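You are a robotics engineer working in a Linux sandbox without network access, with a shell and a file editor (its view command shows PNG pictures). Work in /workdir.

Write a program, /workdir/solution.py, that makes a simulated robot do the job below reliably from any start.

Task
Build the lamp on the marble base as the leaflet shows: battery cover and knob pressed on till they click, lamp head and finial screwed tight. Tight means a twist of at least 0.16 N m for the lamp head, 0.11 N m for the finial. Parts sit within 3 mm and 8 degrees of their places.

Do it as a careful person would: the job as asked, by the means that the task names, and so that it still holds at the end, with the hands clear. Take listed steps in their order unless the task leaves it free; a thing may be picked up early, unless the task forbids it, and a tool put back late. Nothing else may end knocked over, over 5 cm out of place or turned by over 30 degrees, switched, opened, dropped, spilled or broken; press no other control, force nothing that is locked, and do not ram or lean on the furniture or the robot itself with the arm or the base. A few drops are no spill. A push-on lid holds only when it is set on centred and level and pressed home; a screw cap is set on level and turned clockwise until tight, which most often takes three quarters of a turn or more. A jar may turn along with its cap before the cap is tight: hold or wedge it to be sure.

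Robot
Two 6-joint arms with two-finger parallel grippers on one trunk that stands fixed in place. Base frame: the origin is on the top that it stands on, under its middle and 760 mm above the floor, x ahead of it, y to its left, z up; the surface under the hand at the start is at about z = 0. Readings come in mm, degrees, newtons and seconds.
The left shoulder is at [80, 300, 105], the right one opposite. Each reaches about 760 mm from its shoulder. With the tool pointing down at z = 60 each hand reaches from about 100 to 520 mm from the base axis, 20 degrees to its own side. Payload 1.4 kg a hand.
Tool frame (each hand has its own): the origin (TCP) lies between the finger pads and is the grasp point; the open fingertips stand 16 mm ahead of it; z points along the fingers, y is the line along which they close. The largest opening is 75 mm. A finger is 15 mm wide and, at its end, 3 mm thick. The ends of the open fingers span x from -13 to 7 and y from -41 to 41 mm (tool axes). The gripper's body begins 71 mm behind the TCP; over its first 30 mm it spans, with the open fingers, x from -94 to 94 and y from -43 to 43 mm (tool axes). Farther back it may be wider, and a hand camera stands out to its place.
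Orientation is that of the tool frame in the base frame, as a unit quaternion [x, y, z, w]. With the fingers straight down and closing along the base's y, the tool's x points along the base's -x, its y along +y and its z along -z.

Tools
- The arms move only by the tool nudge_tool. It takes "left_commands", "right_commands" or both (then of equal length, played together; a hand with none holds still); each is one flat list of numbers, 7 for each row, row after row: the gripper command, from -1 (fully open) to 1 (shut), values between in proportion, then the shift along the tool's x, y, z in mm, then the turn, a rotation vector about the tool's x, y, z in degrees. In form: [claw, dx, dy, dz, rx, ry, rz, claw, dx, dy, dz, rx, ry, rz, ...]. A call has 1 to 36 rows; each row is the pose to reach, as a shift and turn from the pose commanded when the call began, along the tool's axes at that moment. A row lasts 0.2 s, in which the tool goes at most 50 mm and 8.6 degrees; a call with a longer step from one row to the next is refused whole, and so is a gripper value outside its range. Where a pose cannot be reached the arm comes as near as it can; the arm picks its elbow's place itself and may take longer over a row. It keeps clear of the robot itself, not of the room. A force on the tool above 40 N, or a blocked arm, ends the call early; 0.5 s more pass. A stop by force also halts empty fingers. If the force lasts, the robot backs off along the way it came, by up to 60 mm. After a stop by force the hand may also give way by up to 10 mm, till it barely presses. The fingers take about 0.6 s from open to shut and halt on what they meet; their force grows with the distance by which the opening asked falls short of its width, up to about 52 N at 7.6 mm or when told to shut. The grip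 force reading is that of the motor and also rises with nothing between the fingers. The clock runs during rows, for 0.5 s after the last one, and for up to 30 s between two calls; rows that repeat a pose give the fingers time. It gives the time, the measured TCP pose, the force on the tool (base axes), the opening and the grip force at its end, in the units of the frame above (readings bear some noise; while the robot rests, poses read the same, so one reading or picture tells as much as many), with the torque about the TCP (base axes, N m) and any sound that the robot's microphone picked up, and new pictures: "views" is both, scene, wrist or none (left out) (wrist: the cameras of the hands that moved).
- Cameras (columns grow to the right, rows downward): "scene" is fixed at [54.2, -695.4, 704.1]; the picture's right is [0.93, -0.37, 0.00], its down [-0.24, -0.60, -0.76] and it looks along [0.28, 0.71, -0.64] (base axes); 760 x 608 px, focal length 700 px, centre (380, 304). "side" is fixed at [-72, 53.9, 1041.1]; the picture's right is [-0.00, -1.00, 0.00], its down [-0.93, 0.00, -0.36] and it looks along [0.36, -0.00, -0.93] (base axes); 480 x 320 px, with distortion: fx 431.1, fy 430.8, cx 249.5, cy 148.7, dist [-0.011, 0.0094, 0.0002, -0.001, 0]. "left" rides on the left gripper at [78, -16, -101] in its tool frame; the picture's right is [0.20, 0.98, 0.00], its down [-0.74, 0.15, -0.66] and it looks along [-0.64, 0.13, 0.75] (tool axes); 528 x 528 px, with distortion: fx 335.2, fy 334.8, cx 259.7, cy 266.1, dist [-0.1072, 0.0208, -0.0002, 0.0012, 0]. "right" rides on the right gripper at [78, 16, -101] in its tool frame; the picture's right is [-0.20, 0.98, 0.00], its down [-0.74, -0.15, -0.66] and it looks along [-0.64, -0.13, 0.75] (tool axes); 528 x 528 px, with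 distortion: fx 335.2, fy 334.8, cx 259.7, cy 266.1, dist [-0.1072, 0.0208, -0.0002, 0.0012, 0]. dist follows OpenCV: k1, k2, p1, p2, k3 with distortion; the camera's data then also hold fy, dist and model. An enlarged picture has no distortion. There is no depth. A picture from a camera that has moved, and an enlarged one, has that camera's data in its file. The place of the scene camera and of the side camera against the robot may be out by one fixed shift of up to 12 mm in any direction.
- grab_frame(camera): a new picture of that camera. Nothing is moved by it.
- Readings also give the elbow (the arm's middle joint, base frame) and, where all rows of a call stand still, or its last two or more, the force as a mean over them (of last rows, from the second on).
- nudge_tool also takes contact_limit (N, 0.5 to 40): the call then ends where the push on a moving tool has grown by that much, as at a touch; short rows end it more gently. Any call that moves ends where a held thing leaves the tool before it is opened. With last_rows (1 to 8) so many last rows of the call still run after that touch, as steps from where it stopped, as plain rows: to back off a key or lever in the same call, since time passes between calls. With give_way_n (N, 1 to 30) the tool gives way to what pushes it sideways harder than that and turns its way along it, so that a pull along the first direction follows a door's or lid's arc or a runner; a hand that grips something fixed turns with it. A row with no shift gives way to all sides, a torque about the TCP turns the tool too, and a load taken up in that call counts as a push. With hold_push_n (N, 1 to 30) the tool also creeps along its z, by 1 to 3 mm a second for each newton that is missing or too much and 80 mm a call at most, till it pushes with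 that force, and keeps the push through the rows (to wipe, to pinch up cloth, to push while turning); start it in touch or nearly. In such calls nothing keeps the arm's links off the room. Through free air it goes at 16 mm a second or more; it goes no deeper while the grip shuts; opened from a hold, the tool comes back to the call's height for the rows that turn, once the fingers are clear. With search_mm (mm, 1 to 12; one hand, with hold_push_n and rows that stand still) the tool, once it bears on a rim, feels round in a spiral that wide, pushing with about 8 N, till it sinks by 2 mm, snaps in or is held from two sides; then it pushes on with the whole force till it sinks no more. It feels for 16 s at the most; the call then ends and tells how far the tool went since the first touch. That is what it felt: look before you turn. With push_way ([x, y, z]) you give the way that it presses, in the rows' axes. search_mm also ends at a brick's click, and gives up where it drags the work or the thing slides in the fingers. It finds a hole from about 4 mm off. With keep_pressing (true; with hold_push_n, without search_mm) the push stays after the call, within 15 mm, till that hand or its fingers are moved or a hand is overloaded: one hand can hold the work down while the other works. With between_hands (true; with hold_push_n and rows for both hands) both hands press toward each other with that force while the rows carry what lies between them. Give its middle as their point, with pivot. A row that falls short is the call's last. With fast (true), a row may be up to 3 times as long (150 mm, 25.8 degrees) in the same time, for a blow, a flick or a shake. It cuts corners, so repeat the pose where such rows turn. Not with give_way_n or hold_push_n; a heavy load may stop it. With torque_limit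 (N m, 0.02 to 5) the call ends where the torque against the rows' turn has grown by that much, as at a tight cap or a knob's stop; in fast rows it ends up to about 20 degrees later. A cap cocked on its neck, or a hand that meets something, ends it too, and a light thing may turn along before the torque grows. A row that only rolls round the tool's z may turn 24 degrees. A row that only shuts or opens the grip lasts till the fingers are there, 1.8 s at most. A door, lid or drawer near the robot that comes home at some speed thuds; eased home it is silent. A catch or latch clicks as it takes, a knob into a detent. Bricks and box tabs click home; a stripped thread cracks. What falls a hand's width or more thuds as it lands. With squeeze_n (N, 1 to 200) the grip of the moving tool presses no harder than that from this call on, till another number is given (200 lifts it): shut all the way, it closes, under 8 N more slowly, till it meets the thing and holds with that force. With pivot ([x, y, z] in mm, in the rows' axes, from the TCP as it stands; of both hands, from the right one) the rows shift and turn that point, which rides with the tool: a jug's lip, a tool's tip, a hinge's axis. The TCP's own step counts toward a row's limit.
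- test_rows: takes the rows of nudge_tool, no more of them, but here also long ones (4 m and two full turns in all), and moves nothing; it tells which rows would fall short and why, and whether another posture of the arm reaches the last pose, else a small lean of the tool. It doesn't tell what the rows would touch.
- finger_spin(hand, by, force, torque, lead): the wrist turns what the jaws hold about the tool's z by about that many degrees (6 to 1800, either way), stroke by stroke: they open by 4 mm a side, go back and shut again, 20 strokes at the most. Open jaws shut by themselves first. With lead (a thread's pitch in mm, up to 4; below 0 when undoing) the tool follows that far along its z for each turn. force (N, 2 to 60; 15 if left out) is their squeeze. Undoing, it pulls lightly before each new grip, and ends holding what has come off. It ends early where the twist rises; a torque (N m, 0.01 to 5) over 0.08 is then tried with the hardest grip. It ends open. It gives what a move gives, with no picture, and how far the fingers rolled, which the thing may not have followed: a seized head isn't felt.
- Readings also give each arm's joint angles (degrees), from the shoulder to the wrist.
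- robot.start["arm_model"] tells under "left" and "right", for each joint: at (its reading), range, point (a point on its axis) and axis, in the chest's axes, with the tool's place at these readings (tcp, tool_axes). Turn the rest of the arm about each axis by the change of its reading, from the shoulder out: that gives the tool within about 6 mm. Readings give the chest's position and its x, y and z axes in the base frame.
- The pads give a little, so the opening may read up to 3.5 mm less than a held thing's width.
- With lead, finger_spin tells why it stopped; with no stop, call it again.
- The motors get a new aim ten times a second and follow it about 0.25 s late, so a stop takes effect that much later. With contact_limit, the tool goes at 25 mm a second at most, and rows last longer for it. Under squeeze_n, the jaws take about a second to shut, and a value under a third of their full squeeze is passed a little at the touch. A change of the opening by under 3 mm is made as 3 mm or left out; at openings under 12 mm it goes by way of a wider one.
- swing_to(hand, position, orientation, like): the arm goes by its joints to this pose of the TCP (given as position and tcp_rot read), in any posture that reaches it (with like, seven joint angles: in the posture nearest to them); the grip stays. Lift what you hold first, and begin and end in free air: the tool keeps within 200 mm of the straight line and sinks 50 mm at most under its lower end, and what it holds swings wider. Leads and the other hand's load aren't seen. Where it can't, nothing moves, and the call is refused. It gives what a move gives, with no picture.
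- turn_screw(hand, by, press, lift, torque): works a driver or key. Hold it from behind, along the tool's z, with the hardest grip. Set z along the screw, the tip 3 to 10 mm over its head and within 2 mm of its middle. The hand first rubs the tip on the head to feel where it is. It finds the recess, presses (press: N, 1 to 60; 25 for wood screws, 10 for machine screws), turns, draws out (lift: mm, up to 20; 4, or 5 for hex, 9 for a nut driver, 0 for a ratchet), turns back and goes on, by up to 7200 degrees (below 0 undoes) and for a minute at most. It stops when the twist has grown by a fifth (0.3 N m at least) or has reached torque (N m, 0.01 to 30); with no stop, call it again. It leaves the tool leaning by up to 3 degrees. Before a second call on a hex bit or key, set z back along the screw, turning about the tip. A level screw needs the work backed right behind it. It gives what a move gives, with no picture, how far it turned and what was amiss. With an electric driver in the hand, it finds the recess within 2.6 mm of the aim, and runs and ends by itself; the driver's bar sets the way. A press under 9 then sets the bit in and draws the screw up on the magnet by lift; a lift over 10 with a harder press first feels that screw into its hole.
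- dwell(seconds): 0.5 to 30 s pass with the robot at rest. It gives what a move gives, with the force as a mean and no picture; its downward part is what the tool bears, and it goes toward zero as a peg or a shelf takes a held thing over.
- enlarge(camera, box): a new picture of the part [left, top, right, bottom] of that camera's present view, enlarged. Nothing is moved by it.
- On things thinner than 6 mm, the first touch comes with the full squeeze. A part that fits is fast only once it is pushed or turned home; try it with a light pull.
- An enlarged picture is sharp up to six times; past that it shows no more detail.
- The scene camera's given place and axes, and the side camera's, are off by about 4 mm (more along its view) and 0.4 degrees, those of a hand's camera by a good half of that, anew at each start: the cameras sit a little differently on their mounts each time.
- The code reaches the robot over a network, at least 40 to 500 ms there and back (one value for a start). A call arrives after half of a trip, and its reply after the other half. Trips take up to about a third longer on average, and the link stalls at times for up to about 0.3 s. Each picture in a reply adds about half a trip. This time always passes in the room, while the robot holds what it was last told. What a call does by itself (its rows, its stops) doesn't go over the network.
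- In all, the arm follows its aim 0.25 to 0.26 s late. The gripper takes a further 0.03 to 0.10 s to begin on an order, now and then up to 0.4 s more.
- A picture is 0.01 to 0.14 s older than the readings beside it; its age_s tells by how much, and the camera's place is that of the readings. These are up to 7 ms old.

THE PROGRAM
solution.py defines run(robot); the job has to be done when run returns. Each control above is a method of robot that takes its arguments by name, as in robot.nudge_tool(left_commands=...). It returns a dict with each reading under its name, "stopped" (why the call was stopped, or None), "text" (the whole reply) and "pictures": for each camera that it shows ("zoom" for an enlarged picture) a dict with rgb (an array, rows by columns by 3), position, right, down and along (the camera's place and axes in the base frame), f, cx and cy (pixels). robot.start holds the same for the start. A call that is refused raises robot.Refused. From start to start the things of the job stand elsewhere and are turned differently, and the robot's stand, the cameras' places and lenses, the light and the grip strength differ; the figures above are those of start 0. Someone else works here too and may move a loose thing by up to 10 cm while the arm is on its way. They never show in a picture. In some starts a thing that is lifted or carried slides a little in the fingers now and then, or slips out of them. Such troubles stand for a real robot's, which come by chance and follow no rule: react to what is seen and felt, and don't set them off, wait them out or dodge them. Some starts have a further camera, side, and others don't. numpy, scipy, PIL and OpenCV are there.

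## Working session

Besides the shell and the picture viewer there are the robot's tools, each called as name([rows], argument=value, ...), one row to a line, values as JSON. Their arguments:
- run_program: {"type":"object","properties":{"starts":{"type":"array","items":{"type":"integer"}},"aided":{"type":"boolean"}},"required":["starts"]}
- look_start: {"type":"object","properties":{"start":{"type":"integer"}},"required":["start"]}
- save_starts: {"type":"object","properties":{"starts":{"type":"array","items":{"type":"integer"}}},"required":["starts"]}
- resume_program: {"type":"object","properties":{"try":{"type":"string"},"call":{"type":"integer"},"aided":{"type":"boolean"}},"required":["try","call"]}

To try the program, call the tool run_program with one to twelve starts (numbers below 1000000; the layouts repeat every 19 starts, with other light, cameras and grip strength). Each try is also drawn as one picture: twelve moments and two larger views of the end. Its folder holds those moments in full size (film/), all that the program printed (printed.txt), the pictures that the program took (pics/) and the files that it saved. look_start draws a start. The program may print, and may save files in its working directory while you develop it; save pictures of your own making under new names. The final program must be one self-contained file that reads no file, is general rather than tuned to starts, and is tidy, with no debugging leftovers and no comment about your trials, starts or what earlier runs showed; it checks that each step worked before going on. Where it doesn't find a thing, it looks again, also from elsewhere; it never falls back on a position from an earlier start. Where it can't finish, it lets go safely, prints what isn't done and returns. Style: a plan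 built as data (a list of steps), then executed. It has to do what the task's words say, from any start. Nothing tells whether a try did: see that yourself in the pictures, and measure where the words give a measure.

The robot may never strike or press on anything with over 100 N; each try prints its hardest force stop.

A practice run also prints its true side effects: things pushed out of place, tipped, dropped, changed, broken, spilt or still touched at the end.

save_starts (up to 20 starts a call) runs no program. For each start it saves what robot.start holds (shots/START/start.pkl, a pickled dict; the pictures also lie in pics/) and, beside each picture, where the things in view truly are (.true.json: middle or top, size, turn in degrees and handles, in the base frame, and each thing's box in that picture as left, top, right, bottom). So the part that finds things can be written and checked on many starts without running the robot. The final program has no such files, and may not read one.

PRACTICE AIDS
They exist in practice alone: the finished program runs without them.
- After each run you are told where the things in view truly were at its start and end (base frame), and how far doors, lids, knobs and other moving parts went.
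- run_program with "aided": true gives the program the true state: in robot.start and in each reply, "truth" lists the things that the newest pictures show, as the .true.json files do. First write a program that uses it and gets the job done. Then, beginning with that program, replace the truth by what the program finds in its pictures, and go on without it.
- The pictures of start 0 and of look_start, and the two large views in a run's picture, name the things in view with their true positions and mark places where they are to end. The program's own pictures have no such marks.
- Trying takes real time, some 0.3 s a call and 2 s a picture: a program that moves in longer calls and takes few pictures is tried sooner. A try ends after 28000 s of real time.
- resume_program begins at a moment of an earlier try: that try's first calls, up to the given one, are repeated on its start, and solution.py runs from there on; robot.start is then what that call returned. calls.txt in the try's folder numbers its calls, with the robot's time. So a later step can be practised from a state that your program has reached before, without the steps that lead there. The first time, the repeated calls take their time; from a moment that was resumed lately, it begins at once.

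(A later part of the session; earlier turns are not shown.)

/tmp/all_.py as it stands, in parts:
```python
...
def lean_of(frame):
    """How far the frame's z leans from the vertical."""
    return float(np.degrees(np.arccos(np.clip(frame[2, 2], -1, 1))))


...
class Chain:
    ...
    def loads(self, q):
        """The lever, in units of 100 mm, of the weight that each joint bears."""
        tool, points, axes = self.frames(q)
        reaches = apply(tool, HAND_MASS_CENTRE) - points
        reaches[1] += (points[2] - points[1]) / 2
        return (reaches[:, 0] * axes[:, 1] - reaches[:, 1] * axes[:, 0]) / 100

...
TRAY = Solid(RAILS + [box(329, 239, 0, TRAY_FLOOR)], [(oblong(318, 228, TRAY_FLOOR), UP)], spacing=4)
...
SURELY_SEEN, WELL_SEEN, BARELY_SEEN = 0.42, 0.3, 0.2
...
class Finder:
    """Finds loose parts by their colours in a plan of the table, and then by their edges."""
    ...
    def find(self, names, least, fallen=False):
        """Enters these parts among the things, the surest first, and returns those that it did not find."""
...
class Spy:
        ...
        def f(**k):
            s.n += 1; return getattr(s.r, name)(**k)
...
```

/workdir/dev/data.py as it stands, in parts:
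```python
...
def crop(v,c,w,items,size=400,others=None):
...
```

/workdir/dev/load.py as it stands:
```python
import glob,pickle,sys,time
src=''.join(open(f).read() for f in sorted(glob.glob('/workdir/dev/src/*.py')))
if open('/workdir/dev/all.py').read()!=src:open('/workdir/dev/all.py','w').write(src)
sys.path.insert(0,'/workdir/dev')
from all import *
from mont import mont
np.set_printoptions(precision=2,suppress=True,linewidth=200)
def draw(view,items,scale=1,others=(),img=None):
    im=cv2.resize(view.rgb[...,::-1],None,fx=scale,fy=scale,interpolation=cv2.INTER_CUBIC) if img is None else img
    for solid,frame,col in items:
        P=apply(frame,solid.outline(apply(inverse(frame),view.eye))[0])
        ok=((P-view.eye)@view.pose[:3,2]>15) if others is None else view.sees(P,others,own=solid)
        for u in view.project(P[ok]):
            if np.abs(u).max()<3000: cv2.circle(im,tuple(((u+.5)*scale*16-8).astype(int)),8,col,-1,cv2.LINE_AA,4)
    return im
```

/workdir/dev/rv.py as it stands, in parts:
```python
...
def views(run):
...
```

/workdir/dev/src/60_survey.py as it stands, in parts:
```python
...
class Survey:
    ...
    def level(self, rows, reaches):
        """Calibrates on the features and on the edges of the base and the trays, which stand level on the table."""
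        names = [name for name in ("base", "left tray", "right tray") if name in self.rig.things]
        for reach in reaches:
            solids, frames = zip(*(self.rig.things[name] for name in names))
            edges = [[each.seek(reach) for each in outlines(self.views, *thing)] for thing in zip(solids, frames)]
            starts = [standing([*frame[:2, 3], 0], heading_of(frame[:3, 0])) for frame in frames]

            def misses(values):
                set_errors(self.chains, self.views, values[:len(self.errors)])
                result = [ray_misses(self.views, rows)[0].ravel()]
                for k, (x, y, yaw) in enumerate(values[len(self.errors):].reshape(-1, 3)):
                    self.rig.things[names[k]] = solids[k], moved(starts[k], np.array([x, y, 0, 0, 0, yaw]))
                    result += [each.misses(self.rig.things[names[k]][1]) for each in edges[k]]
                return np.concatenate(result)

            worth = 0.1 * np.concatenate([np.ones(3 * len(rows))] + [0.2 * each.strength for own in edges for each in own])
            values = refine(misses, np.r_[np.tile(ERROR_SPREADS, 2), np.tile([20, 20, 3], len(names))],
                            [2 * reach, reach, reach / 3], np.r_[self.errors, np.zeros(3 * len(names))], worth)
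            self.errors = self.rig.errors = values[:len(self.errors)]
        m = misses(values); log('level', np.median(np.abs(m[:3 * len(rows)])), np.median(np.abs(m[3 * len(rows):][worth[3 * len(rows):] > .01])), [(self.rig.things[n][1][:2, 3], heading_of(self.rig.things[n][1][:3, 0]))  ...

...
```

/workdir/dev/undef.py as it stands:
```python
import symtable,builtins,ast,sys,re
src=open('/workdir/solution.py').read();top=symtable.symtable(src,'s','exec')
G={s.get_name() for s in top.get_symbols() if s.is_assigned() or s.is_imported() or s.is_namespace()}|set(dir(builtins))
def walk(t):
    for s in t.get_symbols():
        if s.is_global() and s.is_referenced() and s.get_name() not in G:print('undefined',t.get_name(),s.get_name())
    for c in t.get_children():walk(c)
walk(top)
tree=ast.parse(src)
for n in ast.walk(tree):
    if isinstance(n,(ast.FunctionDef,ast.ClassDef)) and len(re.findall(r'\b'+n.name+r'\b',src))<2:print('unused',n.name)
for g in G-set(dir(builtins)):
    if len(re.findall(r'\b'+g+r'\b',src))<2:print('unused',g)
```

```bash
cd /workdir/dev && cat src/80*
```

```text
# ---------------------------------------------------------------- building the lamp

STATIONS = [(-140, 0), (-165, 30), (-165, -30), (-110, 50), (-110, -50), (-200, 0)]
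APPROACH, GAP = 18.0, 5.0
EASY = -25.0
ATTEMPTS, ENTRIES = 6, 4
PITCH, FIRST_TURN, PROOF_TURN, MOST_STROKES = 1.25, 35.0, 30.0, 70
# Twists in N m: the noise of a reading, what tells a seated part from a running one, and what would turn the base.
TWIST_NOISE, SEATED_TWIST, MOST_TWIST = 0.04, 0.08, 0.45


@dataclass
class Step:
    """A part, its seat in the frame of the base, and how it gets there."""
    name: str
    seat: tuple
    guide: str          # the thing that it goes onto or into
    gates: tuple        # the heights of its foot at which it has to be lined up with the guide
    finish: str = "rest"
    mouth: float = 0.0  # the height, over its foot, of the hole that the guide enters
    tight: float = 0.0  # the twist, in N m, that a screwed part must bear
    squeeze: float = 0.0    # the grip, in N, under which the fingers slip on it at a twist safely over that

    def is_entered(self, height):
        """Whether the part, with its foot at this height, is on its guide; a thread lets it hardly sink at first."""
        return height < self.gates[-1] - {"rest": 2.2, "screw": -1.3}.get(self.finish, 1.2)


class Builder:
    def __init__(self, rig, survey):
        self.rig, self.survey, self.things, self.hands = rig, survey, rig.things, Hands(rig)
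        self.built, self.eyes = ["base"], []

    def seat(self, step, yaw=0.0, height=None):
        return self.things["base"][1] @ standing([*step.seat[:2], step.seat[2] if height is None else height], yaw)

    def best_way(self, step, frame, known):
        """The worth of the best way to take a part from a pose straight to its seat, the hold, and its turn there."""
        def worth(hold, yaw):
            gate = self.seat(step, yaw, step.gates[-1])
            key = hold.arm.side, *(gate @ hold.grip)[:3].round(2).ravel()
            if key not in known:
                heights = step.gates[0] - step.gates[-1] + APPROACH, -8
                known[key] = self.hands.worth(step.name, hold, gate, heights, EASE)
            return known[key]

        def whole(hold, yaw):
            twist = 0.5 * worth(hold, yaw - 45) if step.finish == "screw" else 0
            return hold.worth + worth(hold, yaw) + twist, hold, yaw

        yaws = np.arange(0, 360, PARTS[step.name].period or 15)
        ways = itertools.starmap(whole, itertools.product(self.hands.holds(step.name, frame), yaws))
        return max(ways, key=lambda way: way[0], default=(-np.inf, None, 0))

    def best_relay(self, step, known):
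        """The worth of the best way by a free place on the table, the hold, and the poses to let go and to rest in."""
        part, frame = PARTS[step.name], self.things[step.name][1]
        holds, lying = self.hands.holds(step.name, frame), lean_of(frame) > 40
        lean = np.degrees(np.arctan2(frame[2, 1], frame[2, 2]))
        manners = [(0, np.copysign(rest, lean)) for rest in (12, 24, 33)] + [(lean, lean)] if lying else [(0, 0)]
        best = -np.inf, None, None, None
        for place in floor_under(self.things, apply(self.things["base"][1], np.c_[STATIONS, np.zeros(len(STATIONS))])):
            @functools.cache
            def onward(yaw, lean):
                there = part.resting(place, yaw, lean)
                handiness = len(self.hands.holds(step.name, there)) - 120 if lean else -np.inf
                return max(self.best_way(step, there, known)[0], handiness)

            for (rest, release), yaw in itertools.product(manners, range(0, 360, 30 if lying or part.period else 360)):
                settled = part.resting(place, yaw, rest)
                if clearance([(part.solid, settled)], [thing for name, thing in self.things.items() if name != step.name]) < 12:
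                    continue
                for hold in sorted(holds, key=lambda hold: -hold.worth)[:16 if lying else 4]:
                    for spin in range(0, 360, 360 if lying or part.period else 30):
                        let_go = part.resting(place, yaw + spin, release)
                        worth = hold.worth + self.hands.worth(step.name, hold, let_go) - ((release - rest) / 12) ** 2
                        if worth / 2 > best[0] and (worth := worth / 2 + onward(yaw, rest)) > best[0]:
                            best = worth, hold, let_go, settled
            if best[0] > EASY - 5:
                break
        return best

    def fetch(self, step):
        """Takes a part so that it can go to its seat, if need be after setting it down elsewhere first."""
        known = {}
        for relays in range(3):
            worth, hold, yaw = self.best_way(step, self.things[step.name][1], known)
            relay = self.best_relay(step, known) if worth < (-np.inf, EASY)[relays == 0] or worth == -np.inf else (-np.inf,)
            log('  way', worth, hold and (hold.arm.side, round(180 - lean_of(hold.grip)), round(hold.worth, 1)), 'relay', relay[0])  # DEV
            if max(worth, relay[0]) == -np.inf:
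                break
            hold = relay[1] if relay[0] > worth else hold
            self.hands.take(step.name, hold)
            if relay[0] <= worth:
                return hold, yaw
            self.hands.set_down(step.name, *relay[1:])
        raise Trouble(f"no grip takes the {step.name} to its seat")

    def lamp(self):
        return [self.things[name] for name in self.built]

    def watch(self, arm, step, goal):
        """Chooses two postures, this arm's own if it will do, from which the part and its guide show from two sides."""
        watcher, solid, lamp = arm.partner, PARTS[step.name].solid, self.lamp()
        guide, mouth = self.things[step.guide], apply(goal, step.mouth * UP)

        def shows(view):
            shown = (Outline(view, solid, goal, lamp),
                     Outline(view, *guide, lamp + [(solid, goal)],
                             lambda points: np.linalg.norm(apply(guide[1], points) - mouth, axis=1) < 45))
            return np.sqrt(np.prod([edges.lengths @ edges.normals[:, 0] ** 2 for edges in shown]))

        def merit(view):
            across = abs(np.cross(unit((mouth - first.eye) * [1, 1, 0]), unit((mouth - view.eye) * [1, 1, 0]))[2])
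            return across * shows(view) * (0.02 + view.inside(view.project(mouth), 70))

        first, self.eyes = self.rig.foresee(arm, arm.q), [(arm, None)]
        for _ in range(2 if step.mouth else 1):
            self.eyes.append((watcher, self.rig.vantage(watcher, mouth, merit, *((90, (-125, 125)) if step.mouth else ()))))
            first = self.rig.foresee(*self.eyes[-1])
            log('    watch', self.eyes[-1][1], first.eye - mouth, 'shows', shows(first))  # DEV

    def sight(self, step, frame, spreads, span, axes=np.eye(3)):
        """A part's pose against the lamp, near where it is thought to be, and how well the pictures show it and the lamp."""
        solid, views = PARTS[step.name].solid, []
        low, high = min(0, step.gates[-1] - frame[2, 3]) + step.mouth - 42, solid.height + 5
        self.eyes.reverse()
        for arm, q in self.eyes:
            if q is not None:
                self.rig.go(arm, q)
            views.append(self.rig.look_closely(arm, apply(frame, (low + high) / 2 * UP), max(135, high - low, 2.2 * solid.radius)))
        seen = relate(views, solid, frame, spreads, self.lamp(), apply(frame, step.mouth * UP), span, axes)
        sure = [PARTS[step.name].shown([view], seen, 0.4, self.lamp()) for view in views]
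        log('    sight', (seen - frame)[:3, 3], turn_of(seen @ inverse(frame)), 'support', np.round(sure, 2), 'off', (inverse(self.seat(step, 0, 0)) @ seen)[:3, 3], 'lean', round(lean_of(seen), 1), [v.number for v in views]); [show(view, [(solid, seen), *self.lamp()]) for view in views]  # DEV
        log('    lamp seen', round(max(support(views, *thing, 0.5, self.lamp() + [(solid, seen)]) for thing in self.lamp()), 2))  # DEV
        return seen, max(sure), max(support(views, *thing, 0.5, self.lamp() + [(solid, seen)]) for thing in self.lamp())

    def measure(self, arm, step):
        """Measures the held part against the lamp."""
        solid, held = arm.load
        seen, sure, lamp_seen = self.sight(step, arm.tool() @ held, [2, 2, 2, 1, 3, 1], 8, arm.tool()[:3, :3])
        if lamp_seen < BARELY_SEEN and self.survey.has_base_moved():
            raise Moved("base")
        if sure < BARELY_SEEN:
            raise Trouble(f"the {step.name} is not in the fingers as it should be")
        arm.load = solid, inverse(arm.tool()) @ seen
        return seen

    def aim(self, step, yaw, height):
        """The part's pose at a height on the axis of its guide."""
        goal, guide = self.seat(step, yaw, height), self.things[step.guide][1]
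        if step.guide != "base":
            goal[:2, 3] = (guide[:3, 3] + (height - guide[2, 3]) * guide[:3, 2])[:2]
        return goal

    def bring(self, arm, step, goal, sideways=0.45, height=1.6, tries=8):
        """Settles the held part on a pose."""
        held, heading = arm.load[1], 0.8 if PARTS[step.name].period == 180 else 3.0
        return arm.settle(goal @ inverse(held), apply(held, step.mouth * UP), (sideways, height, 1.3, heading), tries)

    def present(self, arm, step, yaw):
        """Carries the held part to a little over its guide, with the other hand watching."""
        self.rig.reach(arm, self.aim(step, yaw, step.gates[0] + APPROACH) @ inverse(arm.load[1]))
        if step.mouth:
            arm.glide(self.aim(step, yaw, step.gates[-1] + APPROACH) @ inverse(arm.load[1]), 15)
        self.watch(arm, step, self.aim(step, yaw, step.gates[-1] + GAP))
        self.measure(arm, step)
        arm.glide(self.aim(step, yaw, step.gates[-1] + GAP) @ inverse(arm.load[1]), 15)

    def enter(self, arm, step, yaw):
        """Lines the held part up with its guide and eases it a little way on; tells whether it has gone on straight."""
        gate, over = (self.aim(step, yaw, step.gates[-1] + gap) for gap in (0, GAP))
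        arm.sounds = arm.partner.sounds = ""
        for _ in range(3):
            self.bring(arm, step, over)
            if np.linalg.norm(apply(inverse(over) @ self.measure(arm, step), step.mouth * UP)[:2]) < 1.0:
                break
        self.bring(arm, step, over)
        for depth in (-2, 0.5, 3, 5.5):
            self.bring(arm, step, shifted(gate, -depth * UP), 0.7, 1.5, 4 if depth < 1 else 2)
        seen = self.measure(arm, step)
        return self.is_on(step, seen) and (lean_of(seen) < 3.8 or "snap" in arm.sounds)

    def lower(self, arm, step, yaw):
        """Lowers the part till it is seated or the palm comes near the rod, and gives how far it stays short of that."""
        goal = self.aim(step, yaw, step.seat[2]) @ inverse(arm.load[1])
        while clearance([(PALM, goal), (CAMERA, goal)], self.things.values()) < 4 and goal[2, 3] < arm.tool()[2, 3]:
            goal = shifted(goal, 2 * UP)
        arm.glide(goal, 12, free=False)
        log('    lowered', (inverse(self.seat(step)) @ arm.tool() @ arm.load[1])[:3, 3], 'wanted', (inverse(self.seat(step)) @ goal @ arm.load[1])[:3, 3])  # DEV
        return (arm.tool() - goal)[2, 3]

    def press(self, arm, step, yaw):
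        """Pushes the held part down, harder and harder, till it clicks or, if it has no catch, till it is seated."""
        arm.set_opening(0, squeeze_n=45)
        for force in (14, 24, 34, 42):
            q = arm.chain.solve(self.aim(step, yaw, step.seat[2]) @ inverse(arm.load[1]), arm.q)
            if q is None:
                break
            arm.send([q + arm.pushing(q, -share * force * UP) for share in (0.3, 0.6, 0.85, 1, 1, 1, 0.6, 0.2, 0)])
            log('    press', force, arm.sounds)  # DEV
            if step.finish == "click" and "snap" in arm.sounds + arm.partner.sounds:
                return
            if step.finish == "push" and self.height(step, self.measure(arm, step)) < 0.6 + force / 25:
                return
        raise Trouble(f"the {step.name} does not go home")

    def height(self, step, frame):
        """How far a part is over its seat."""
        return (frame - self.seat(step))[2, 3]

    def best_sweep(self, step):
        """The hold with which a hand can circle farthest round a part on the lamp, at its start, and how far."""
        part, frame, sweeps = PARTS[step.name], self.things[step.name][1], []
        for arm, tilt in itertools.product(self.rig.arms.values(), part.tilts):
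            facing, run = heading_of(apply(inverse(frame), arm.chain.points[0])) + 180, 0
            for heading in facing + np.arange(-70, 71, 5):
                hold = Hold(arm, part.grip(heading, tilt), part.width)
                run = run + 5 if self.hands.worth(step.name, hold, frame, (2, -8)) > -12 else 0
                sweeps.append((run - 15, hold))
        sweep, hold = max(sweeps, key=lambda each: each[0])
        if sweep < 25:
            raise Trouble(f"no hand has room to turn the {step.name}")
        hold.grip = standing((0, 0, 0), -5) @ hold.grip
        return hold, sweep

    def is_fast(self, arm):
        """Tries with a light pull whether the held part is fixed."""
        before = arm.tool()
        arm.glide(shifted(before, 4.5 * UP), 10, free=False)
        log('    PULL', (arm.tool() - before)[:3, 3])  # DEV
        return (arm.tool() - before)[2, 3] < 2.8

    def twist(self, arm, pivot, angle, limit):
        """Circles clockwise round a pivot, and gives the twist read at the end, or infinity if it passed the limit."""
        try:
            arm.circle(arm.tool(), pivot, -angle, push=0.7, free=False, torque_limit=limit)
        except Stopped as stop:
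            if "torque" not in str(stop):
                raise
            return np.inf
        return arm.reply[f"{arm.side}_torque"][2]

    def idle_twist(self, arm, pivot, angle):
        """The twist that friction in the joints shows after a stroke with open fingers."""
        readings = [self.twist(arm, pivot, angle, 5)]
        readings += [self.rig.robot.dwell(seconds=0.5)[f"{arm.side}_torque"][2] for _ in range(4)]
        return np.mean(readings)

    def screw(self, step):
        """Turns a part that is started on its thread, stroke by stroke, till it has twice borne more than it must.

        Long strokes end at the first resistance; short ones, in which the fingers may slip, then tighten the part."""
        hold, sweep = self.best_sweep(step)
        arm, tool, pivot = hold.arm, self.things[step.name][1] @ hold.grip, self.things[step.name][1][:3, 3]
        last, hold.grip = (standing((0, 0, 0), -angle) @ hold.grip for angle in (sweep, sweep / 2))
        self.hands.straddle(step.name, hold, tool, turned(tool, -sweep * UP, pivot))
        frame = self.things[step.name][1]
        pivot, floor = frame[:3, 3], frame[2, 3] - max(self.height(step, frame), 0)
        idle = self.idle_twist(arm, pivot, sweep / 2)
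        squeeze, resists, proofs = step.squeeze, False, 0
        log('    screw', arm.side, sweep, pivot - self.seat(step)[:3, 3], 'idle', round(idle, 3))  # DEV
        for _ in range(MOST_STROKES):
            angle = min(sweep, PROOF_TURN) if resists else sweep
            tool = standing(pivot, heading_of(frame[:3, 0]) + angle) @ last
            back = turn_of(tool @ inverse(arm.tool()))[2]
            arm.circle(turned(tool, -back * UP, pivot), pivot, back)
            arm.settle(tool, PAD, (1.5, 1.5, 1.5, 4), 3)
            self.hands.close(step.name, hold, squeeze)
            before = arm.tool()
            felt = self.twist(arm, pivot, angle, MOST_TWIST if resists else step.tight + SEATED_TWIST) - idle
            change = arm.tool() @ inverse(before)
            log('    STROKE', _, angle, round(squeeze), 'felt', round(felt, 2), 'turned', turn_of(change), 'drift', apply(change, pivot) - pivot, 'F', arm.reply[arm.side + '_wrist_force'], arm.reply[arm.side + '_grip_force'], arm.opening, arm.sounds)  # DEV
            arm.set_opening(hold.width + PLAY)
            if turn_of(change)[2] < -40:
                drift = (apply(change, pivot) - pivot)[:2]
                pivot[:2] += np.clip(0.5 * np.linalg.solve(np.eye(2) - change[:2, :2], drift), -1, 1)
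            pivot[2] = max(floor, pivot[2] + PITCH * turn_of(change)[2] / 360)
            if resists and felt > step.tight + TWIST_NOISE:
                proofs += 1
            elif resists and felt > SEATED_TWIST:
                squeeze = min(1.12 * squeeze, 48)
            resists = felt > SEATED_TWIST
            if proofs == 2:
                self.hands.back_off(arm)
                return
        raise Trouble(f"the {step.name} does not get tight")

    def is_near(self, step, frame):
        return np.linalg.norm((frame - self.seat(step))[:2, 3]) < 15

    def is_on(self, step, frame):
        """Whether a part at this pose is on its guide."""
        x, y, z = apply(inverse(self.seat(step, 0, 0)), frame[:3, 3])
        return np.hypot(x, y) < 8 and step.is_entered(z)

    def find_on_lamp(self, step, frame):
        """Looks for a part on its guide, first from where the hands are and then from better places."""
        part, seat = PARTS[step.name], self.seat(step, heading_of((inverse(self.seat(step)) @ frame)[:3, 0]))
        for anew, guess in ((False, seat), (True, seat), (True, frame)):
            if anew:
                for arm in self.rig.arms.values():
                    self.rig.go(arm, self.rig.vantage(arm, apply(guess, part.solid.middle), lambda view: Outline(
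                        view, part.solid, guess, self.lamp()).lengths.sum(), stay=False))
            self.eyes = [(arm, None) for arm in self.rig.arms.values()]
            with contextlib.suppress(Trouble):
                seen, sure, _ = self.sight(step, guess, [1, 1, 3, 1.5, 1.5, 5 * (part.period > 0)], 9)
                if sure > WELL_SEEN and self.is_on(step, seen):
                    self.things[step.name] = part.solid, seen
                    return True
        return False

    def check(self, step):
        """Makes sure that a part is on its seat."""
        if not self.find_on_lamp(step, self.things[step.name][1]):
            raise Trouble(f"the {step.name} is not on the lamp")
        miss = inverse(self.seat(step)) @ self.things[step.name][1]
        log('    CHECK', step.name, miss[:3, 3], round(lean_of(miss), 1))  # DEV
        if np.linalg.norm(miss[:3, 3]) > 2.8 or lean_of(miss) > 6:
            raise Trouble(f"the {step.name} is {np.linalg.norm(miss[:3, 3]):.1f} mm off its seat")

    def attempt(self, step):
        """Brings a part from where it is, which may be part of the way onto its guide, to its seat."""
        if step.name not in self.things:
            raise Trouble(f"the {step.name} is not in sight")
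        frame = self.things[step.name][1]
        if not self.is_on(step, frame):
            hold, yaw = self.fetch(step)
            self.present(hold.arm, step, yaw)
            for _ in range(ENTRIES):
                if self.enter(hold.arm, step, yaw) and self.seat_held(hold, step, yaw):
                    break
                log('    AGAIN')  # DEV
                hold.arm.glide(self.aim(step, yaw, step.gates[-1] + GAP + 2) @ inverse(hold.arm.load[1]), 12, free=False)
            else:
                raise Trouble(f"the {step.name} does not go on")
        elif step.finish != "screw":
            hold = max(self.hands.holds(step.name, frame), key=lambda hold: hold.worth, default=None)
            if hold is None:
                raise Trouble(f"no grip reaches the {step.name} on the lamp")
            self.hands.grasp(step.name, hold)
            self.watch(hold.arm, step, frame)
            if not self.seat_held(hold, step, heading_of((inverse(self.seat(step)) @ frame)[:3, 0])):
                raise Trouble(f"the {step.name} is stuck")
        if step.finish == "screw":
            self.screw(step)
        self.check(step)

    def seat_held(self, hold, step, yaw):
        """Seats a held part that is on its guide, or starts it on its thread, and lets go; tells whether it could."""
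        arm = hold.arm
        if step.finish == "screw":
            frame = arm.tool() @ arm.load[1]
            self.rig.go(arm.partner, arm.partner.rest)
            arm.circle(arm.tool(), frame[:3, 3], -FIRST_TURN, push=1.5, free=False)
            if not self.is_fast(arm):
                return False
            frame = self.aim(step, yaw, step.gates[-1] - 0.5)
        else:
            short = self.lower(arm, step, yaw)
            if step.finish != "rest":
                self.press(arm, step, yaw)
            elif short > 6:
                return False
            frame = arm.tool() @ arm.load[1]
        self.hands.let_go(step.name, hold, frame)
        return True

    def free_hands(self, step):
        """Leaves a held part on its guide or puts it back, and draws both hands clear of things."""
        if hold := self.hands.hold:
            hold.arm.set_opening(0)
            frame = hold.arm.tool() @ hold.arm.load[1]
            if hold.arm.opening < 3 or self.is_on(step, frame) and (step.finish != "screw" or self.is_fast(hold.arm)):
                self.hands.let_go(step.name, hold, frame)
            else:
                if self.is_near(step, frame):
                    hold.arm.glide(shifted(hold.arm.tool(), max(step.gates[0] + APPROACH - frame[2, 3], 5) * UP), 15)
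                self.hands.set_down(step.name, hold, hold.origin, hold.origin)
        for arm in self.rig.arms.values():
            if self.rig.gap(arm, arm.q) < 8:
                arm.set_opening(max(arm.asked_opening, arm.opening + EASE * (arm.asked_opening == 0)))
                self.hands.back_off(arm)

    def recover(self, step, trouble):
        """Frees the hands and finds again what has moved, and the part, on the lamp or on the table."""
        self.free_hands(step)
        if isinstance(trouble, Moved):
            if trouble.names != ["base"]:
                self.survey.seek(trouble.names)
                return
            move = self.survey.seek_base()
            self.things.update({name: (solid, move @ frame) for name, (solid, frame) in zip(self.built, self.lamp())})
        frame = self.things[step.name][1] if step.name in self.things else self.survey.last_seen.get(step.name)
        if frame is None or not (self.is_near(step, frame) and self.find_on_lamp(step, frame)):
            self.survey.seek([step.name])

    def do(self, step):
        setback = None
        for _ in range(ATTEMPTS):
            try:
                if setback:
                    self.recover(step, setback)
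                self.attempt(step)
                self.built.append(step.name)
                return
            except Trouble as trouble:
                print(f"{step.name}: {trouble}")
                setback = trouble
                log('TROUBLE', trouble, traceback.format_exc().splitlines()[-5:-1:2])  # DEV
        with contextlib.suppress(Trouble):
            self.free_hands(step)
        raise Trouble(f"the {step.name} could not be fitted")


STUD_TOP = 244.0
PLAN = [
    Step("battery pack", (*WELL, 20), "base", (SLAB_TOP,), "push"),
    Step("dimmer knob", (*STEM, 32), "base", (40.5,), "click"),
    Step("battery cover", (*WELL, 32), "base", (42,), "click"),
    Step("column foot", (0, 0, 32), "base", (ROD_TOP,)),
    Step("clear block", (0, 0, 44), "base", (ROD_TOP,)),
    Step("first ring", (0, 0, 70), "base", (ROD_TOP,)),
    Step("amber block", (0, 0, 80), "base", (ROD_TOP,)),
    Step("second ring", (0, 0, 104), "base", (ROD_TOP,)),
    Step("green block", (0, 0, 114), "base", (ROD_TOP,)),
    Step("third ring", (0, 0, 134), "base", (ROD_TOP,)),
    Step("red bead", (0, 0, 144), "base", (ROD_TOP,)),
    Step("lamp head", (0, 0, 162), "base", (ROD_TOP,), "screw", tight=0.16, squeeze=20),
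    Step("diffuser tube", (0, 0, 178), "lamp head", (STUD_TOP, 183)),
    Step("lampshade", (0, 0, 150.5), "lamp head", (STUD_TOP, 171.5), mouth=73),
    Step("finial", (0, 0, 237.3), "lamp head", (STUD_TOP,), "screw", tight=0.11, squeeze=26),
]


def run(robot):
    robot = Spy(robot, robot.start, 0); pickle.dump(robot.start, open('start.pkl', 'wb'))  # DEV
    rig = Rig(robot)
    builder = Builder(rig, Survey(rig))
    try:
        builder.survey.run()
        for step in PLAN:
            builder.layout = -1; snapshot(builder, PLAN.index(step)); log('STEP', step.name)  # DEV
            builder.do(step)
        print("The lamp is built.")
    except Trouble as trouble:
        log(traceback.format_exc())  # DEV
        print(f"Giving up: {trouble}. Not fitted: {', '.join(step.name for step in PLAN if step.name not in builder.built)}.")
    try:
        rig.rest()
    except Trouble as trouble:
        print(f"The hands stay where they are: {trouble}.")
```

```bash
cd /workdir/dev && python3 build.py full && python3 undef.py; cat rv.py ckl.py lg.sh; ls ../runs | tail -20; grep -n "TROUBLE\|found\|picture" ../runs/023_start142/log.txt | grep -A12 TROUBLE | cut -c1-160 | head -60
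```

```text
2220 lines
undefined restore CK
unused restore
unused __len__
unused __getattr__
unused base64
unused restore
"""views of a run with the things and held parts of that moment"""
from data import *
def solid_of(n):
    return PARTS[n].solid if n in PARTS else BASE if n=='base' else None
def views(run):
    run='/workdir/runs/'+run;start=pickle.load(open(run+'/start.pkl','rb'))
    ch={h:Chain(start['arm_model'][h],pose(start['chest position'])) for h in SIDES};V=[]
    with open(run+'/views.pkl','rb') as f:
        while True:
            try:d=pickle.load(f)
            except EOFError:break
            st={h:ArmState(ch[h],*d['states'][h]) for h in ch};p={**d['picture'],'rgb':cv2.imdecode(d['picture']['rgb'],1)}
            v=View(p,st[d['side']],list(st.values()));v.side=d['side'];v.number=len(V);v.st=st
            v.things={n:(solid_of(n),F) for n,F in d['things'].items() if solid_of(n)};v.held=d['held'];V.append(v)
            if d['errors'] is not None: err=d['errors']
    set_errors(list(ch.values()),V,err);return V
# offline rig from a checkpoint: from ckl import *; b=ckload('020_start118',531)
import glob,pickle,zlib,types,os
os.environ['OMP_NUM_THREADS']='1'
_src=''.join(open(f).read() for f in sorted(glob.glob('/workdir/dev/src/*.py')))+open('/workdir/dev/harness.py').read()
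open('/tmp/all_.py','w').write(_src)
exec(compile(_src,'/tmp/all_.py','exec'))
def log(*a):
    if VERB:print(*a)
VERB=[]
def keep(*a):KEPT.append(1)
def show(*a,**k):pass
def cks(run):return {pickle.loads(zlib.decompress(open(f,'rb').read()))['step']:int(f.split('ck')[-1][:-4]) for f in glob.glob(f'/workdir/runs/{run}/ck*.pkl')}
def ckload(run,n=None,step=None):
    global CK
    n=n or cks(run)[step]
    CK=pickle.loads(zlib.decompress(open(f'/workdir/runs/{run}/ck{n}.pkl','rb').read()))
    d=os.getcwd();os.chdir('/tmp');b,ck=restore(types.SimpleNamespace(Refused=Exception));os.chdir(d);return b
#!/bin/bash
# digest of a log: lg.sh RUN [extra grep -v pattern]
awk '/^ +tap /{t++;next} /settle miss/{m=$0;next} /follow short|picture [0-9]/{next} /^ +send /{if($0!~/stopped|reach|heard|\[\(/)next} {if(m){print "   ["t+0" taps]"m;m="";t=0} print}' /workdir/runs/$1/log.txt | /workdir/dev/sq.sh | sed -E "s/\{'left'.*//" | grep -vE "${2:-^$}" | cut -c1-${W:-210}
022_start126
022_start127
022_start128
022_start129
022_start131
022_start132
023_start138
023_start139
023_start140
023_start142
023_start143
023_start144
023_start145
023_start146
023_start147
023_start148
023_start150
023_start151
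024_start3
025_start5
465:TROUBLE the right arm stopped in row 7 (right hand): the held thing left the tool ['    self.halt(self.reply["stopped"].split(";")[0])', '  File "solution.p
476:  picture 82 right
479:  picture 83 right
482:  picture 84 right
486:  found column foot [ 282.13 -241.01    0.18] 0 0 0.39
490:  picture 85 right
491:  picture 86 right
493:TROUBLE the column foot is not where it was ['    hold.arm.glide(shifted(self.locate(hold.arm, name, 7) @ hold.grip, 1.5 * UP))', '  File "solution.py", lin
499:  picture 87 right
502:  picture 88 right
505:  picture 89 right
510:  found column foot [ 282.06 -239.34    5.43] 0 0 0.59
514:  picture 90 right
515:  picture 91 right
519:  picture 92 right
528:  picture 93 right
534:  picture 94 left
535:  picture 95 right
554:  picture 96 right
555:  picture 97 left
--
1635:TROUBLE the lampshade is not where it was ['    hold.arm.glide(shifted(self.locate(hold.arm, name, 7) @ hold.grip, 1.5 * UP))', '  File "solution.py", line
1643:  picture 231 left
1646:  picture 232 left
1649:  picture 233 left
1651:  found lampshade [360.05 353.71   5.95] 9 0 0.58
1655:  picture 234 left
1656:  picture 235 left
1660:  picture 236 left
1672:  picture 237 left
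1683:  picture 238 right
1686:  picture 239 right
1687:  picture 240 left
1697:  picture 241 left
```

```bash
cd /workdir/dev && for s in 138 139 140 143 144 145 146 147 148 150 151; do echo == $s; grep -n "TROUBLE\|found\|picture" ../runs/023_start$s/log.txt | grep -A8 TROUBLE | cut -c1-110 | awk '/picture/{printf "%s ", $3; next}{print}' | head -24; done
```

```text
== 138
1108:TROUBLE the right arm stopped in row 6 (right hand): the held thing left the tool ['    self.halt(self.re
160 161 162 1130:  found green block [519.97 -69.74  -0.71] 30 1 0.58
163 164 165 166 --
1970:TROUBLE the left arm did not arrive ['    self.halt("did not arrive")', '  File "solution.py", line 739, 
253 254 255 1988:  found finial [195.56 253.63   5.04] 0 0 0.51
256 257 1999:TROUBLE the left arm did not arrive ['    self.halt("did not arrive")', '  File "solution.py", line 739, 
258 259 260 2012:  found finial [195.44 252.88   5.34] 0 0 0.57
261 262 2023:TROUBLE the left arm did not arrive ['    self.halt("did not arrive")', '  File "solution.py", line 739, 
263 264 265 2036:  found finial [195.83 252.86   5.32] 0 0 0.54
266 267 2047:TROUBLE the left arm did not arrive ['    self.halt("did not arrive")', '  File "solution.py", line 739, 
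268 269 270 2063:  found finial [196.42 253.31   5.  ] 0 0 0.55
271 272 2074:TROUBLE the left arm did not arrive ['    self.halt("did not arrive")', '  File "solution.py", line 739, 
273 274 275 2087:  found finial [195.58 253.15   4.95] 0 0 0.55
276 277 2098:TROUBLE the left arm did not arrive ['    self.halt("did not arrive")', '  File "solution.py", line 739, 
== 139
1528:TROUBLE the diffuser tube is not where it was ['    hold.arm.glide(shifted(self.locate(hold.arm, name, 7)
204 205 206 1543:  found diffuser tube [348.89 -11.19  19.11] 8 90 0.39
1545:TROUBLE no grip takes the diffuser tube to its seat ['    hold, yaw = self.fetch(step)', '  File "solutio
207 208 209 1558:  found diffuser tube [223.5  175.29   4.94] 0 0 0.63
210 211 212 213 --
1692:TROUBLE no longer in its place: base ['    self.measure(arm, step)', '  File "solution.py", line 1824, in
231 232 233 234 235 236 237 238 == 140
1038:TROUBLE the red bead is not where it was ['    if hold.arm.settle(self.locate(hold.arm, name, 2) @ hold.g
168 169 170 1057:  found red bead [ 344.79 -325.12   -0.35] 0 0 0.74
171 172 173 174 --
1206:TROUBLE no longer in its place: base ['    self.measure(arm, step)', '  File "solution.py", line 1824, in
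193 194 195 196 197 198 199 200 --
2054:TROUBLE the left arm stopped in row 16 (left hand): the held thing left the tool ['    self.halt(self.rep
261 262 263 264 265 2158:TROUBLE the left hand cannot back off ['    self.hands.back_off(arm)', '  File "solution.py", line 1679, 
2160:TROUBLE the left hand cannot back off ['    self.hands.back_off(arm)', '  File "solution.py", line 1679, 
2162:TROUBLE the left hand cannot back off ['    self.hands.back_off(arm)', '  File "solution.py", line 1679, 
2164:TROUBLE the left hand cannot back off ['    self.hands.back_off(arm)', '  File "solution.py", line 1679, 
2166:TROUBLE the left hand cannot back off ['    self.hands.back_off(arm)', '  File "solution.py", line 1679, 
== 143
== 144
628:TROUBLE the fingers missed the first ring ['    self.close(name, hold)', '  File "solution.py", line 1614,
101 102 103 648:  found first ring [ 246.25 -254.51    4.89] 0 0 0.76
104 105 106 107 --
1109:TROUBLE the third ring is not on the lamp ['    self.check(step)', '  File "solution.py", line 1993, in c
170 171 172 173 174 175 176 177 --
1162:TROUBLE the left arm stopped in row 4 (left hand): the held thing left the tool ['    self.halt(self.repl
180 181 182 183 184 185 1196:  found diffuser tube [242.97 179.73   5.08] 0 0 0.81
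186 --
1234:TROUBLE no grip takes the third ring to its seat ['    hold, yaw = self.fetch(step)', '  File "solution.p
195 196 197 1247:  found third ring [ 648.45 -127.83   11.96] -160 90 0.46
1249:TROUBLE no grip takes the third ring to its seat ['    hold, yaw = self.fetch(step)', '  File "solution.p
198 199 200 1262:  found third ring [ 642.13 -126.63   11.97] -150 90 0.27
1264:TROUBLE no grip takes the third ring to its seat ['    hold, yaw = self.fetch(step)', '  File "solution.p
201 202 203 1277:  found third ring [ 629.54 -120.49   12.03] 20 90 0.26
1279:TROUBLE no grip takes the third ring to its seat ['    hold, yaw = self.fetch(step)', '  File "solution.p
== 145
361:TROUBLE the battery pack does not go home ['    self.press(arm, step, yaw)', '  File "solution.py", line 1
73 74 75 76 77 78 79 80 --
427:TROUBLE the battery pack does not go home ['    self.press(arm, step, yaw)', '  File "solution.py", line 1
86 87 88 89 90 91 92 93 --
587:TROUBLE the battery cover is not where it was ['    if hold.arm.settle(self.locate(hold.arm, name, 2) @ ho
110 111 112 607:  found battery cover [342.1  190.26   5.19] 81 1 0.31
113 114 615:TROUBLE the battery cover is not where it was ['    hold.arm.glide(shifted(self.locate(hold.arm, name, 7) 
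115 116 117 630:  found battery cover [341.67 190.79   5.22] 81 0 0.32
118 119 639:TROUBLE the battery cover is not where it was ['    hold.arm.glide(shifted(self.locate(hold.arm, name, 7) 
120 121 122 656:  found lampshade [451.63 260.89   3.7 ] 116 0 0.69
657:  found battery cover [341.22 191.69   5.04] 82 0 0.26
123 124 665:TROUBLE the battery cover is not where it was ['    hold.arm.glide(shifted(self.locate(hold.arm, name, 7) 
125 126 127 128 129 130 694:  found battery cover [566.22 216.34   0.1 ] 158 0 0.26
696:TROUBLE no grip takes the battery cover to its seat ['    hold, yaw = self.fetch(step)', '  File "solution
131 132 133 134 135 136 137 138 --
770:TROUBLE the battery cover is not where it was ['    hold.arm.glide(shifted(self.locate(hold.arm, name, 7) 
== 146
== 147
568:TROUBLE the clear block is not in the fingers as it should be ['    self.measure(arm, step)', '  File "sol
94 95 96 607:  found clear block [ 389.56 -279.56    4.11] 31 0 0.47
97 98 99 100 == 148
648:TROUBLE the clear block is not where it was ['    hold.arm.glide(shifted(self.locate(hold.arm, name, 7) @ 
96 97 98 665:  found clear block [ 270.65 -203.45    4.45] 31 0 0.48
99 100 101 102 --
1308:TROUBLE no longer in its place: base ['    self.measure(arm, step)', '  File "solution.py", line 1824, in
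191 192 193 194 195 196 197 198 --
1396:TROUBLE no longer in its place: base ['    self.measure(arm, step)', '  File "solution.py", line 1824, in
206 207 208 209 210 211 212 213 == 150
379:TROUBLE the battery cover is not where it was ['    if hold.arm.settle(self.locate(hold.arm, name, 2) @ ho
67 68 69 399:  found battery cover [342.08 209.11   4.93] 89 0 0.33
70 71 408:TROUBLE the battery cover is not where it was ['    hold.arm.glide(shifted(self.locate(hold.arm, name, 7) 
72 73 74 423:  found battery cover [341.65 209.77   5.  ] 87 0 0.26
75 76 432:TROUBLE the battery cover is not where it was ['    hold.arm.glide(shifted(self.locate(hold.arm, name, 7) 
77 78 79 447:  found battery cover [526.6  338.58  -0.04] 118 0 0.36
80 462:TROUBLE the fingers missed the battery cover ['    self.close(name, hold)', '  File "solution.py", line 16
81 82 83 84 85 86 493:  found lampshade [437.57 279.55   5.19] 118 0 0.64
87 --
572:TROUBLE the battery cover is not in sight ['    self.attempt(step)', '  File "solution.py", line 2002, in 
105 106 107 108 109 110 111 112 --
641:TROUBLE the battery cover is not where it was ['    hold.arm.glide(shifted(self.locate(hold.arm, name, 7) 
== 151
```

```bash
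cd /workdir/dev && cat data.py | head -30; cat > t60.py <<'E'
from rv import *
import time
def log(*a):print(*a)
import data
data.log=log
cases=[('023_start142',[(82,'column foot'),(87,'column foot'),(231,'lampshade')]),('023_start139',[(204,'diffuser tube')]),('023_start144',[(195,'third ring'),(101,'first ring')]),
('023_start145',[(110,'battery cover'),(115,'battery cover')]),('023_start150',[(67,'battery cover'),(72,'battery cover'),(77,'battery cover')]),('023_start147',[(94,'clear block')]),('023_start138',[(160,'green block'),(253,'finial')])]
import zlib,glob
for run,L in cases:
    V=views(run)
    ck=pickle.loads(zlib.decompress(open(sorted(glob.glob(f'/workdir/runs/{run}/ck*.pkl'))[0],'rb').read()))
    for n,name in L:
        vs=V[n:n+3];things=dict(vs[0].things);things.update({k:(TRAY,ck['things'][k]) for k in ('left tray','right tray')})
        t=time.time();f=Finder(things,vs);m=f.find([name],SURELY_SEEN,True)
        print(run,n,name,'missing',m,round(time.time()-t,1),'s')
        for s,p,F in sorted(f.seen,key=lambda e:-e[0])[:4]:print('     ',round(s,2),F[:3,3].round(1),round(lean_of(F)))
E
python3 t60.py
```

```text
from load import *
import all as A
A.log=lambda *a:None
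def loadrun(run,calib=True):
    run='/workdir/runs/'+run
    start=pickle.load(open(run+'/start.pkl','rb'))
    try:sv=pickle.load(open(run+'/survey.pkl','rb'))
    except Exception: sv=None
    ch={h:Chain(start['arm_model'][h],pose(start['chest position'])) for h in('left','right')};V=[]
    with open(run+'/views.pkl','rb') as f:
        while True:
            try:d=pickle.load(f)
            except EOFError:break
            if run.split('/')[-1][:3]=='009':d['states']={h:(q,sl/np.maximum([.135,0,0,0,.09,.07],1e-9),o) for h,(q,sl,o) in d['states'].items()}
            st={h:ArmState(ch[h],*d['states'][h]) for h in ch};p={**d['picture'],'rgb':cv2.imdecode(d['picture']['rgb'],1)}
            v=View(p,st[d['side']],list(st.values()));v.side=d['side'];v.truth=d['truth'];v.picture=p;V.append(v)
            if d['errors'] is not None: err=d['errors']
    for k,r in RUNS.items():
        if run.endswith('/'+r) and calib:sv['errors'],sv['things']=pickle.load(open(f'/workdir/dev/cal/{k}.pkl','rb'))
    if calib:set_errors(list(ch.values()),V,sv['errors'] if sv else err)
    return start,sv,ch,V
def crop(v,c,w,items,size=400,others=None):
    u=v.project(np.array(c,float));h=w/2*v.focal[0]/np.linalg.norm(c-v.eye);s=size/2/h
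    M=np.array([[s,0,size/2-s*u[0]],[0,s,size/2-s*u[1]]]);im=cv2.warpAffine(np.ascontiguousarray(v.rgb[...,::-1]),M,(size,size),flags=cv2.INTER_CUBIC)
    for solid,frame,col in items:
        P=apply(frame,solid.outline(apply(inverse(frame),v.eye))[0])
        if others is not None:P=P[v.sees(P,others,own=solid)]
        for p in v.project(P)@M[:,:2].T+M[:,2]:
            if np.abs(p).max()<3000:cv2.circle(im,tuple((p*16).astype(int)),12,col,-1,cv2.LINE_AA,4)
    return im
023_start142 82 column foot missing [] 2.6 s
      0.76 [ 280.1 -241.1   11.6] 2
      0.27 [ 460.  -105.9    5. ] 0
      0.22 [342.9 -23.5   5.2] 0
      0.19 [638.1  39.1  -0. ] 0
023_start142 87 column foot missing [] 1.9 s
      0.59 [ 282.1 -239.3    5.4] 0
      0.26 [441.3 -42.1   5. ] 0
      0.24 [ 470.5 -114.9    5. ] 0
      0.24 [217.  -33.7   5. ] 0
023_start142 231 lampshade missing [] 3.3 s
      0.58 [360.  353.7   6. ] 0
023_start139 204 diffuser tube missing ['diffuser tube'] 6.5 s
      0.39 [348.9 -11.2  19.1] 90
      0.38 [ 207.1 -136.8   19. ] 90
      0.38 [ 247.7 -134.6   24. ] 90
      0.24 [387.7  -1.3  51. ] 90
023_start144 195 third ring missing [] 5.9 s
      0.53 [ 651.2 -116.3   12.8] 98
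      0.51 [257.6 287.4  16.9] 90
      0.46 [ 648.5 -127.8   12. ] 90
      0.45 [255.  305.5   5. ] 0
023_start144 101 first ring missing [] 2.5 s
      0.76 [ 246.2 -254.5    4.9] 0
      0.66 [ 500.7 -216.2    5. ] 0
      0.66 [ 505.1 -129.8    5. ] 0
      0.62 [ 495.3 -131.4   17. ] 90
023_start145 110 battery cover missing [] 4.5 s
      0.42 [339.6 189.9   8.5] 13
      0.23 [544.9 280.    5. ] 0
      0.19 [543.4 337.8  -0.1] 1
      0.15 [ 396.5 -158.4    5. ] 0
023_start145 115 battery cover missing [] 2.9 s
      0.45 [338.2 194.   12.1] 15
      0.25 [542.4 253.5   5. ] 0
      0.16 [239.4 242.    4.4] 1
023_start150 67 battery cover missing [] 3.5 s
      0.44 [338.  209.7   8.9] 19
      0.27 [ 447.4 -271.5    5. ] 1
      0.24 [577.1 256.2   0. ] 0
      0.14 [ 329.3 -119.8    5. ] 0
023_start150 72 battery cover missing ['battery cover'] 2.5 s
      0.37 [338.4 210.9  14. ] 12
      0.31 [ 426.6 -275.6    5. ] 0
      0.26 [228.8 252.3  11.3] 14
      0.09 [646.2 102.5   0. ] 0
023_start150 77 battery cover missing ['battery cover'] 2.4 s
      0.39 [338.6 212.3  12.3] 12
      0.36 [526.6 338.6  -0. ] 0
      0.33 [229.6 233.   12.1] 5
023_start147 94 clear block missing [] 3.5 s
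      0.75 [ 389.6 -279.6    4.1] 0
      0.51 [ 556.7 -199.2    5. ] 0
      0.31 [ 528.3 -272.7    5. ] 0
      0.22 [583.6 -88.1   0.2] 0
023_start138 160 green block missing [] 0.5 s
      0.73 [520.  -69.7  -0.7] 1
023_start138 253 finial missing [] 1.7 s
      0.56 [195.6 253.6   5. ] 0
      0.4 [621.9  61.8  11.8] 90
      0.38 [200.9 262.2  16.7] 90
      0.35 [622.3  59.3  11.8] 90
```

```bash
cd /workdir/dev && cat wide.py; cat > t61.py <<'E'
from rv import *
ims=[]
for run,ns,c in (('023_start145',(110,111,112,115),(340,190,12)),('023_start150',(67,68,69,72),(340,210,12))):
    V=views(run)
    ims.append(np.hstack([crop(V[n],np.array(c),120,[],300) for n in ns]))
cv2.imwrite('/tmp/m.png',np.vstack(ims))
E
python3 t61.py
```

```text
import sys,pickle,cv2,numpy as np
# wide.py RUN n n ... : raw pictures side by side (overlay if there is one)
import os
run='/workdir/runs/'+sys.argv[1];want=[int(a) for a in sys.argv[2:]];f=open(run+'/views.pkl','rb');I={}
for k in range(max(want)+1):
    d=pickle.load(f)
    if k in want:
        p=f'{run}/v{k:03d}.jpg';im=cv2.imread(p) if os.path.exists(p) else cv2.imdecode(d['picture']['rgb'],1)[...,::-1]
        im=cv2.resize(im,(400,400),interpolation=cv2.INTER_AREA);cv2.putText(im,str(k),(5,20),0,.6,(0,255,255),2);I[k]=im
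L=[I[k] for k in want];c=min(len(L),3 if len(L) in(5,6,9) else 4)
L+=[np.zeros_like(L[0])]*(-len(L)%c)
cv2.imwrite('/tmp/m.png',np.vstack([np.hstack(L[i:i+c]) for i in range(0,len(L),c)]))
```

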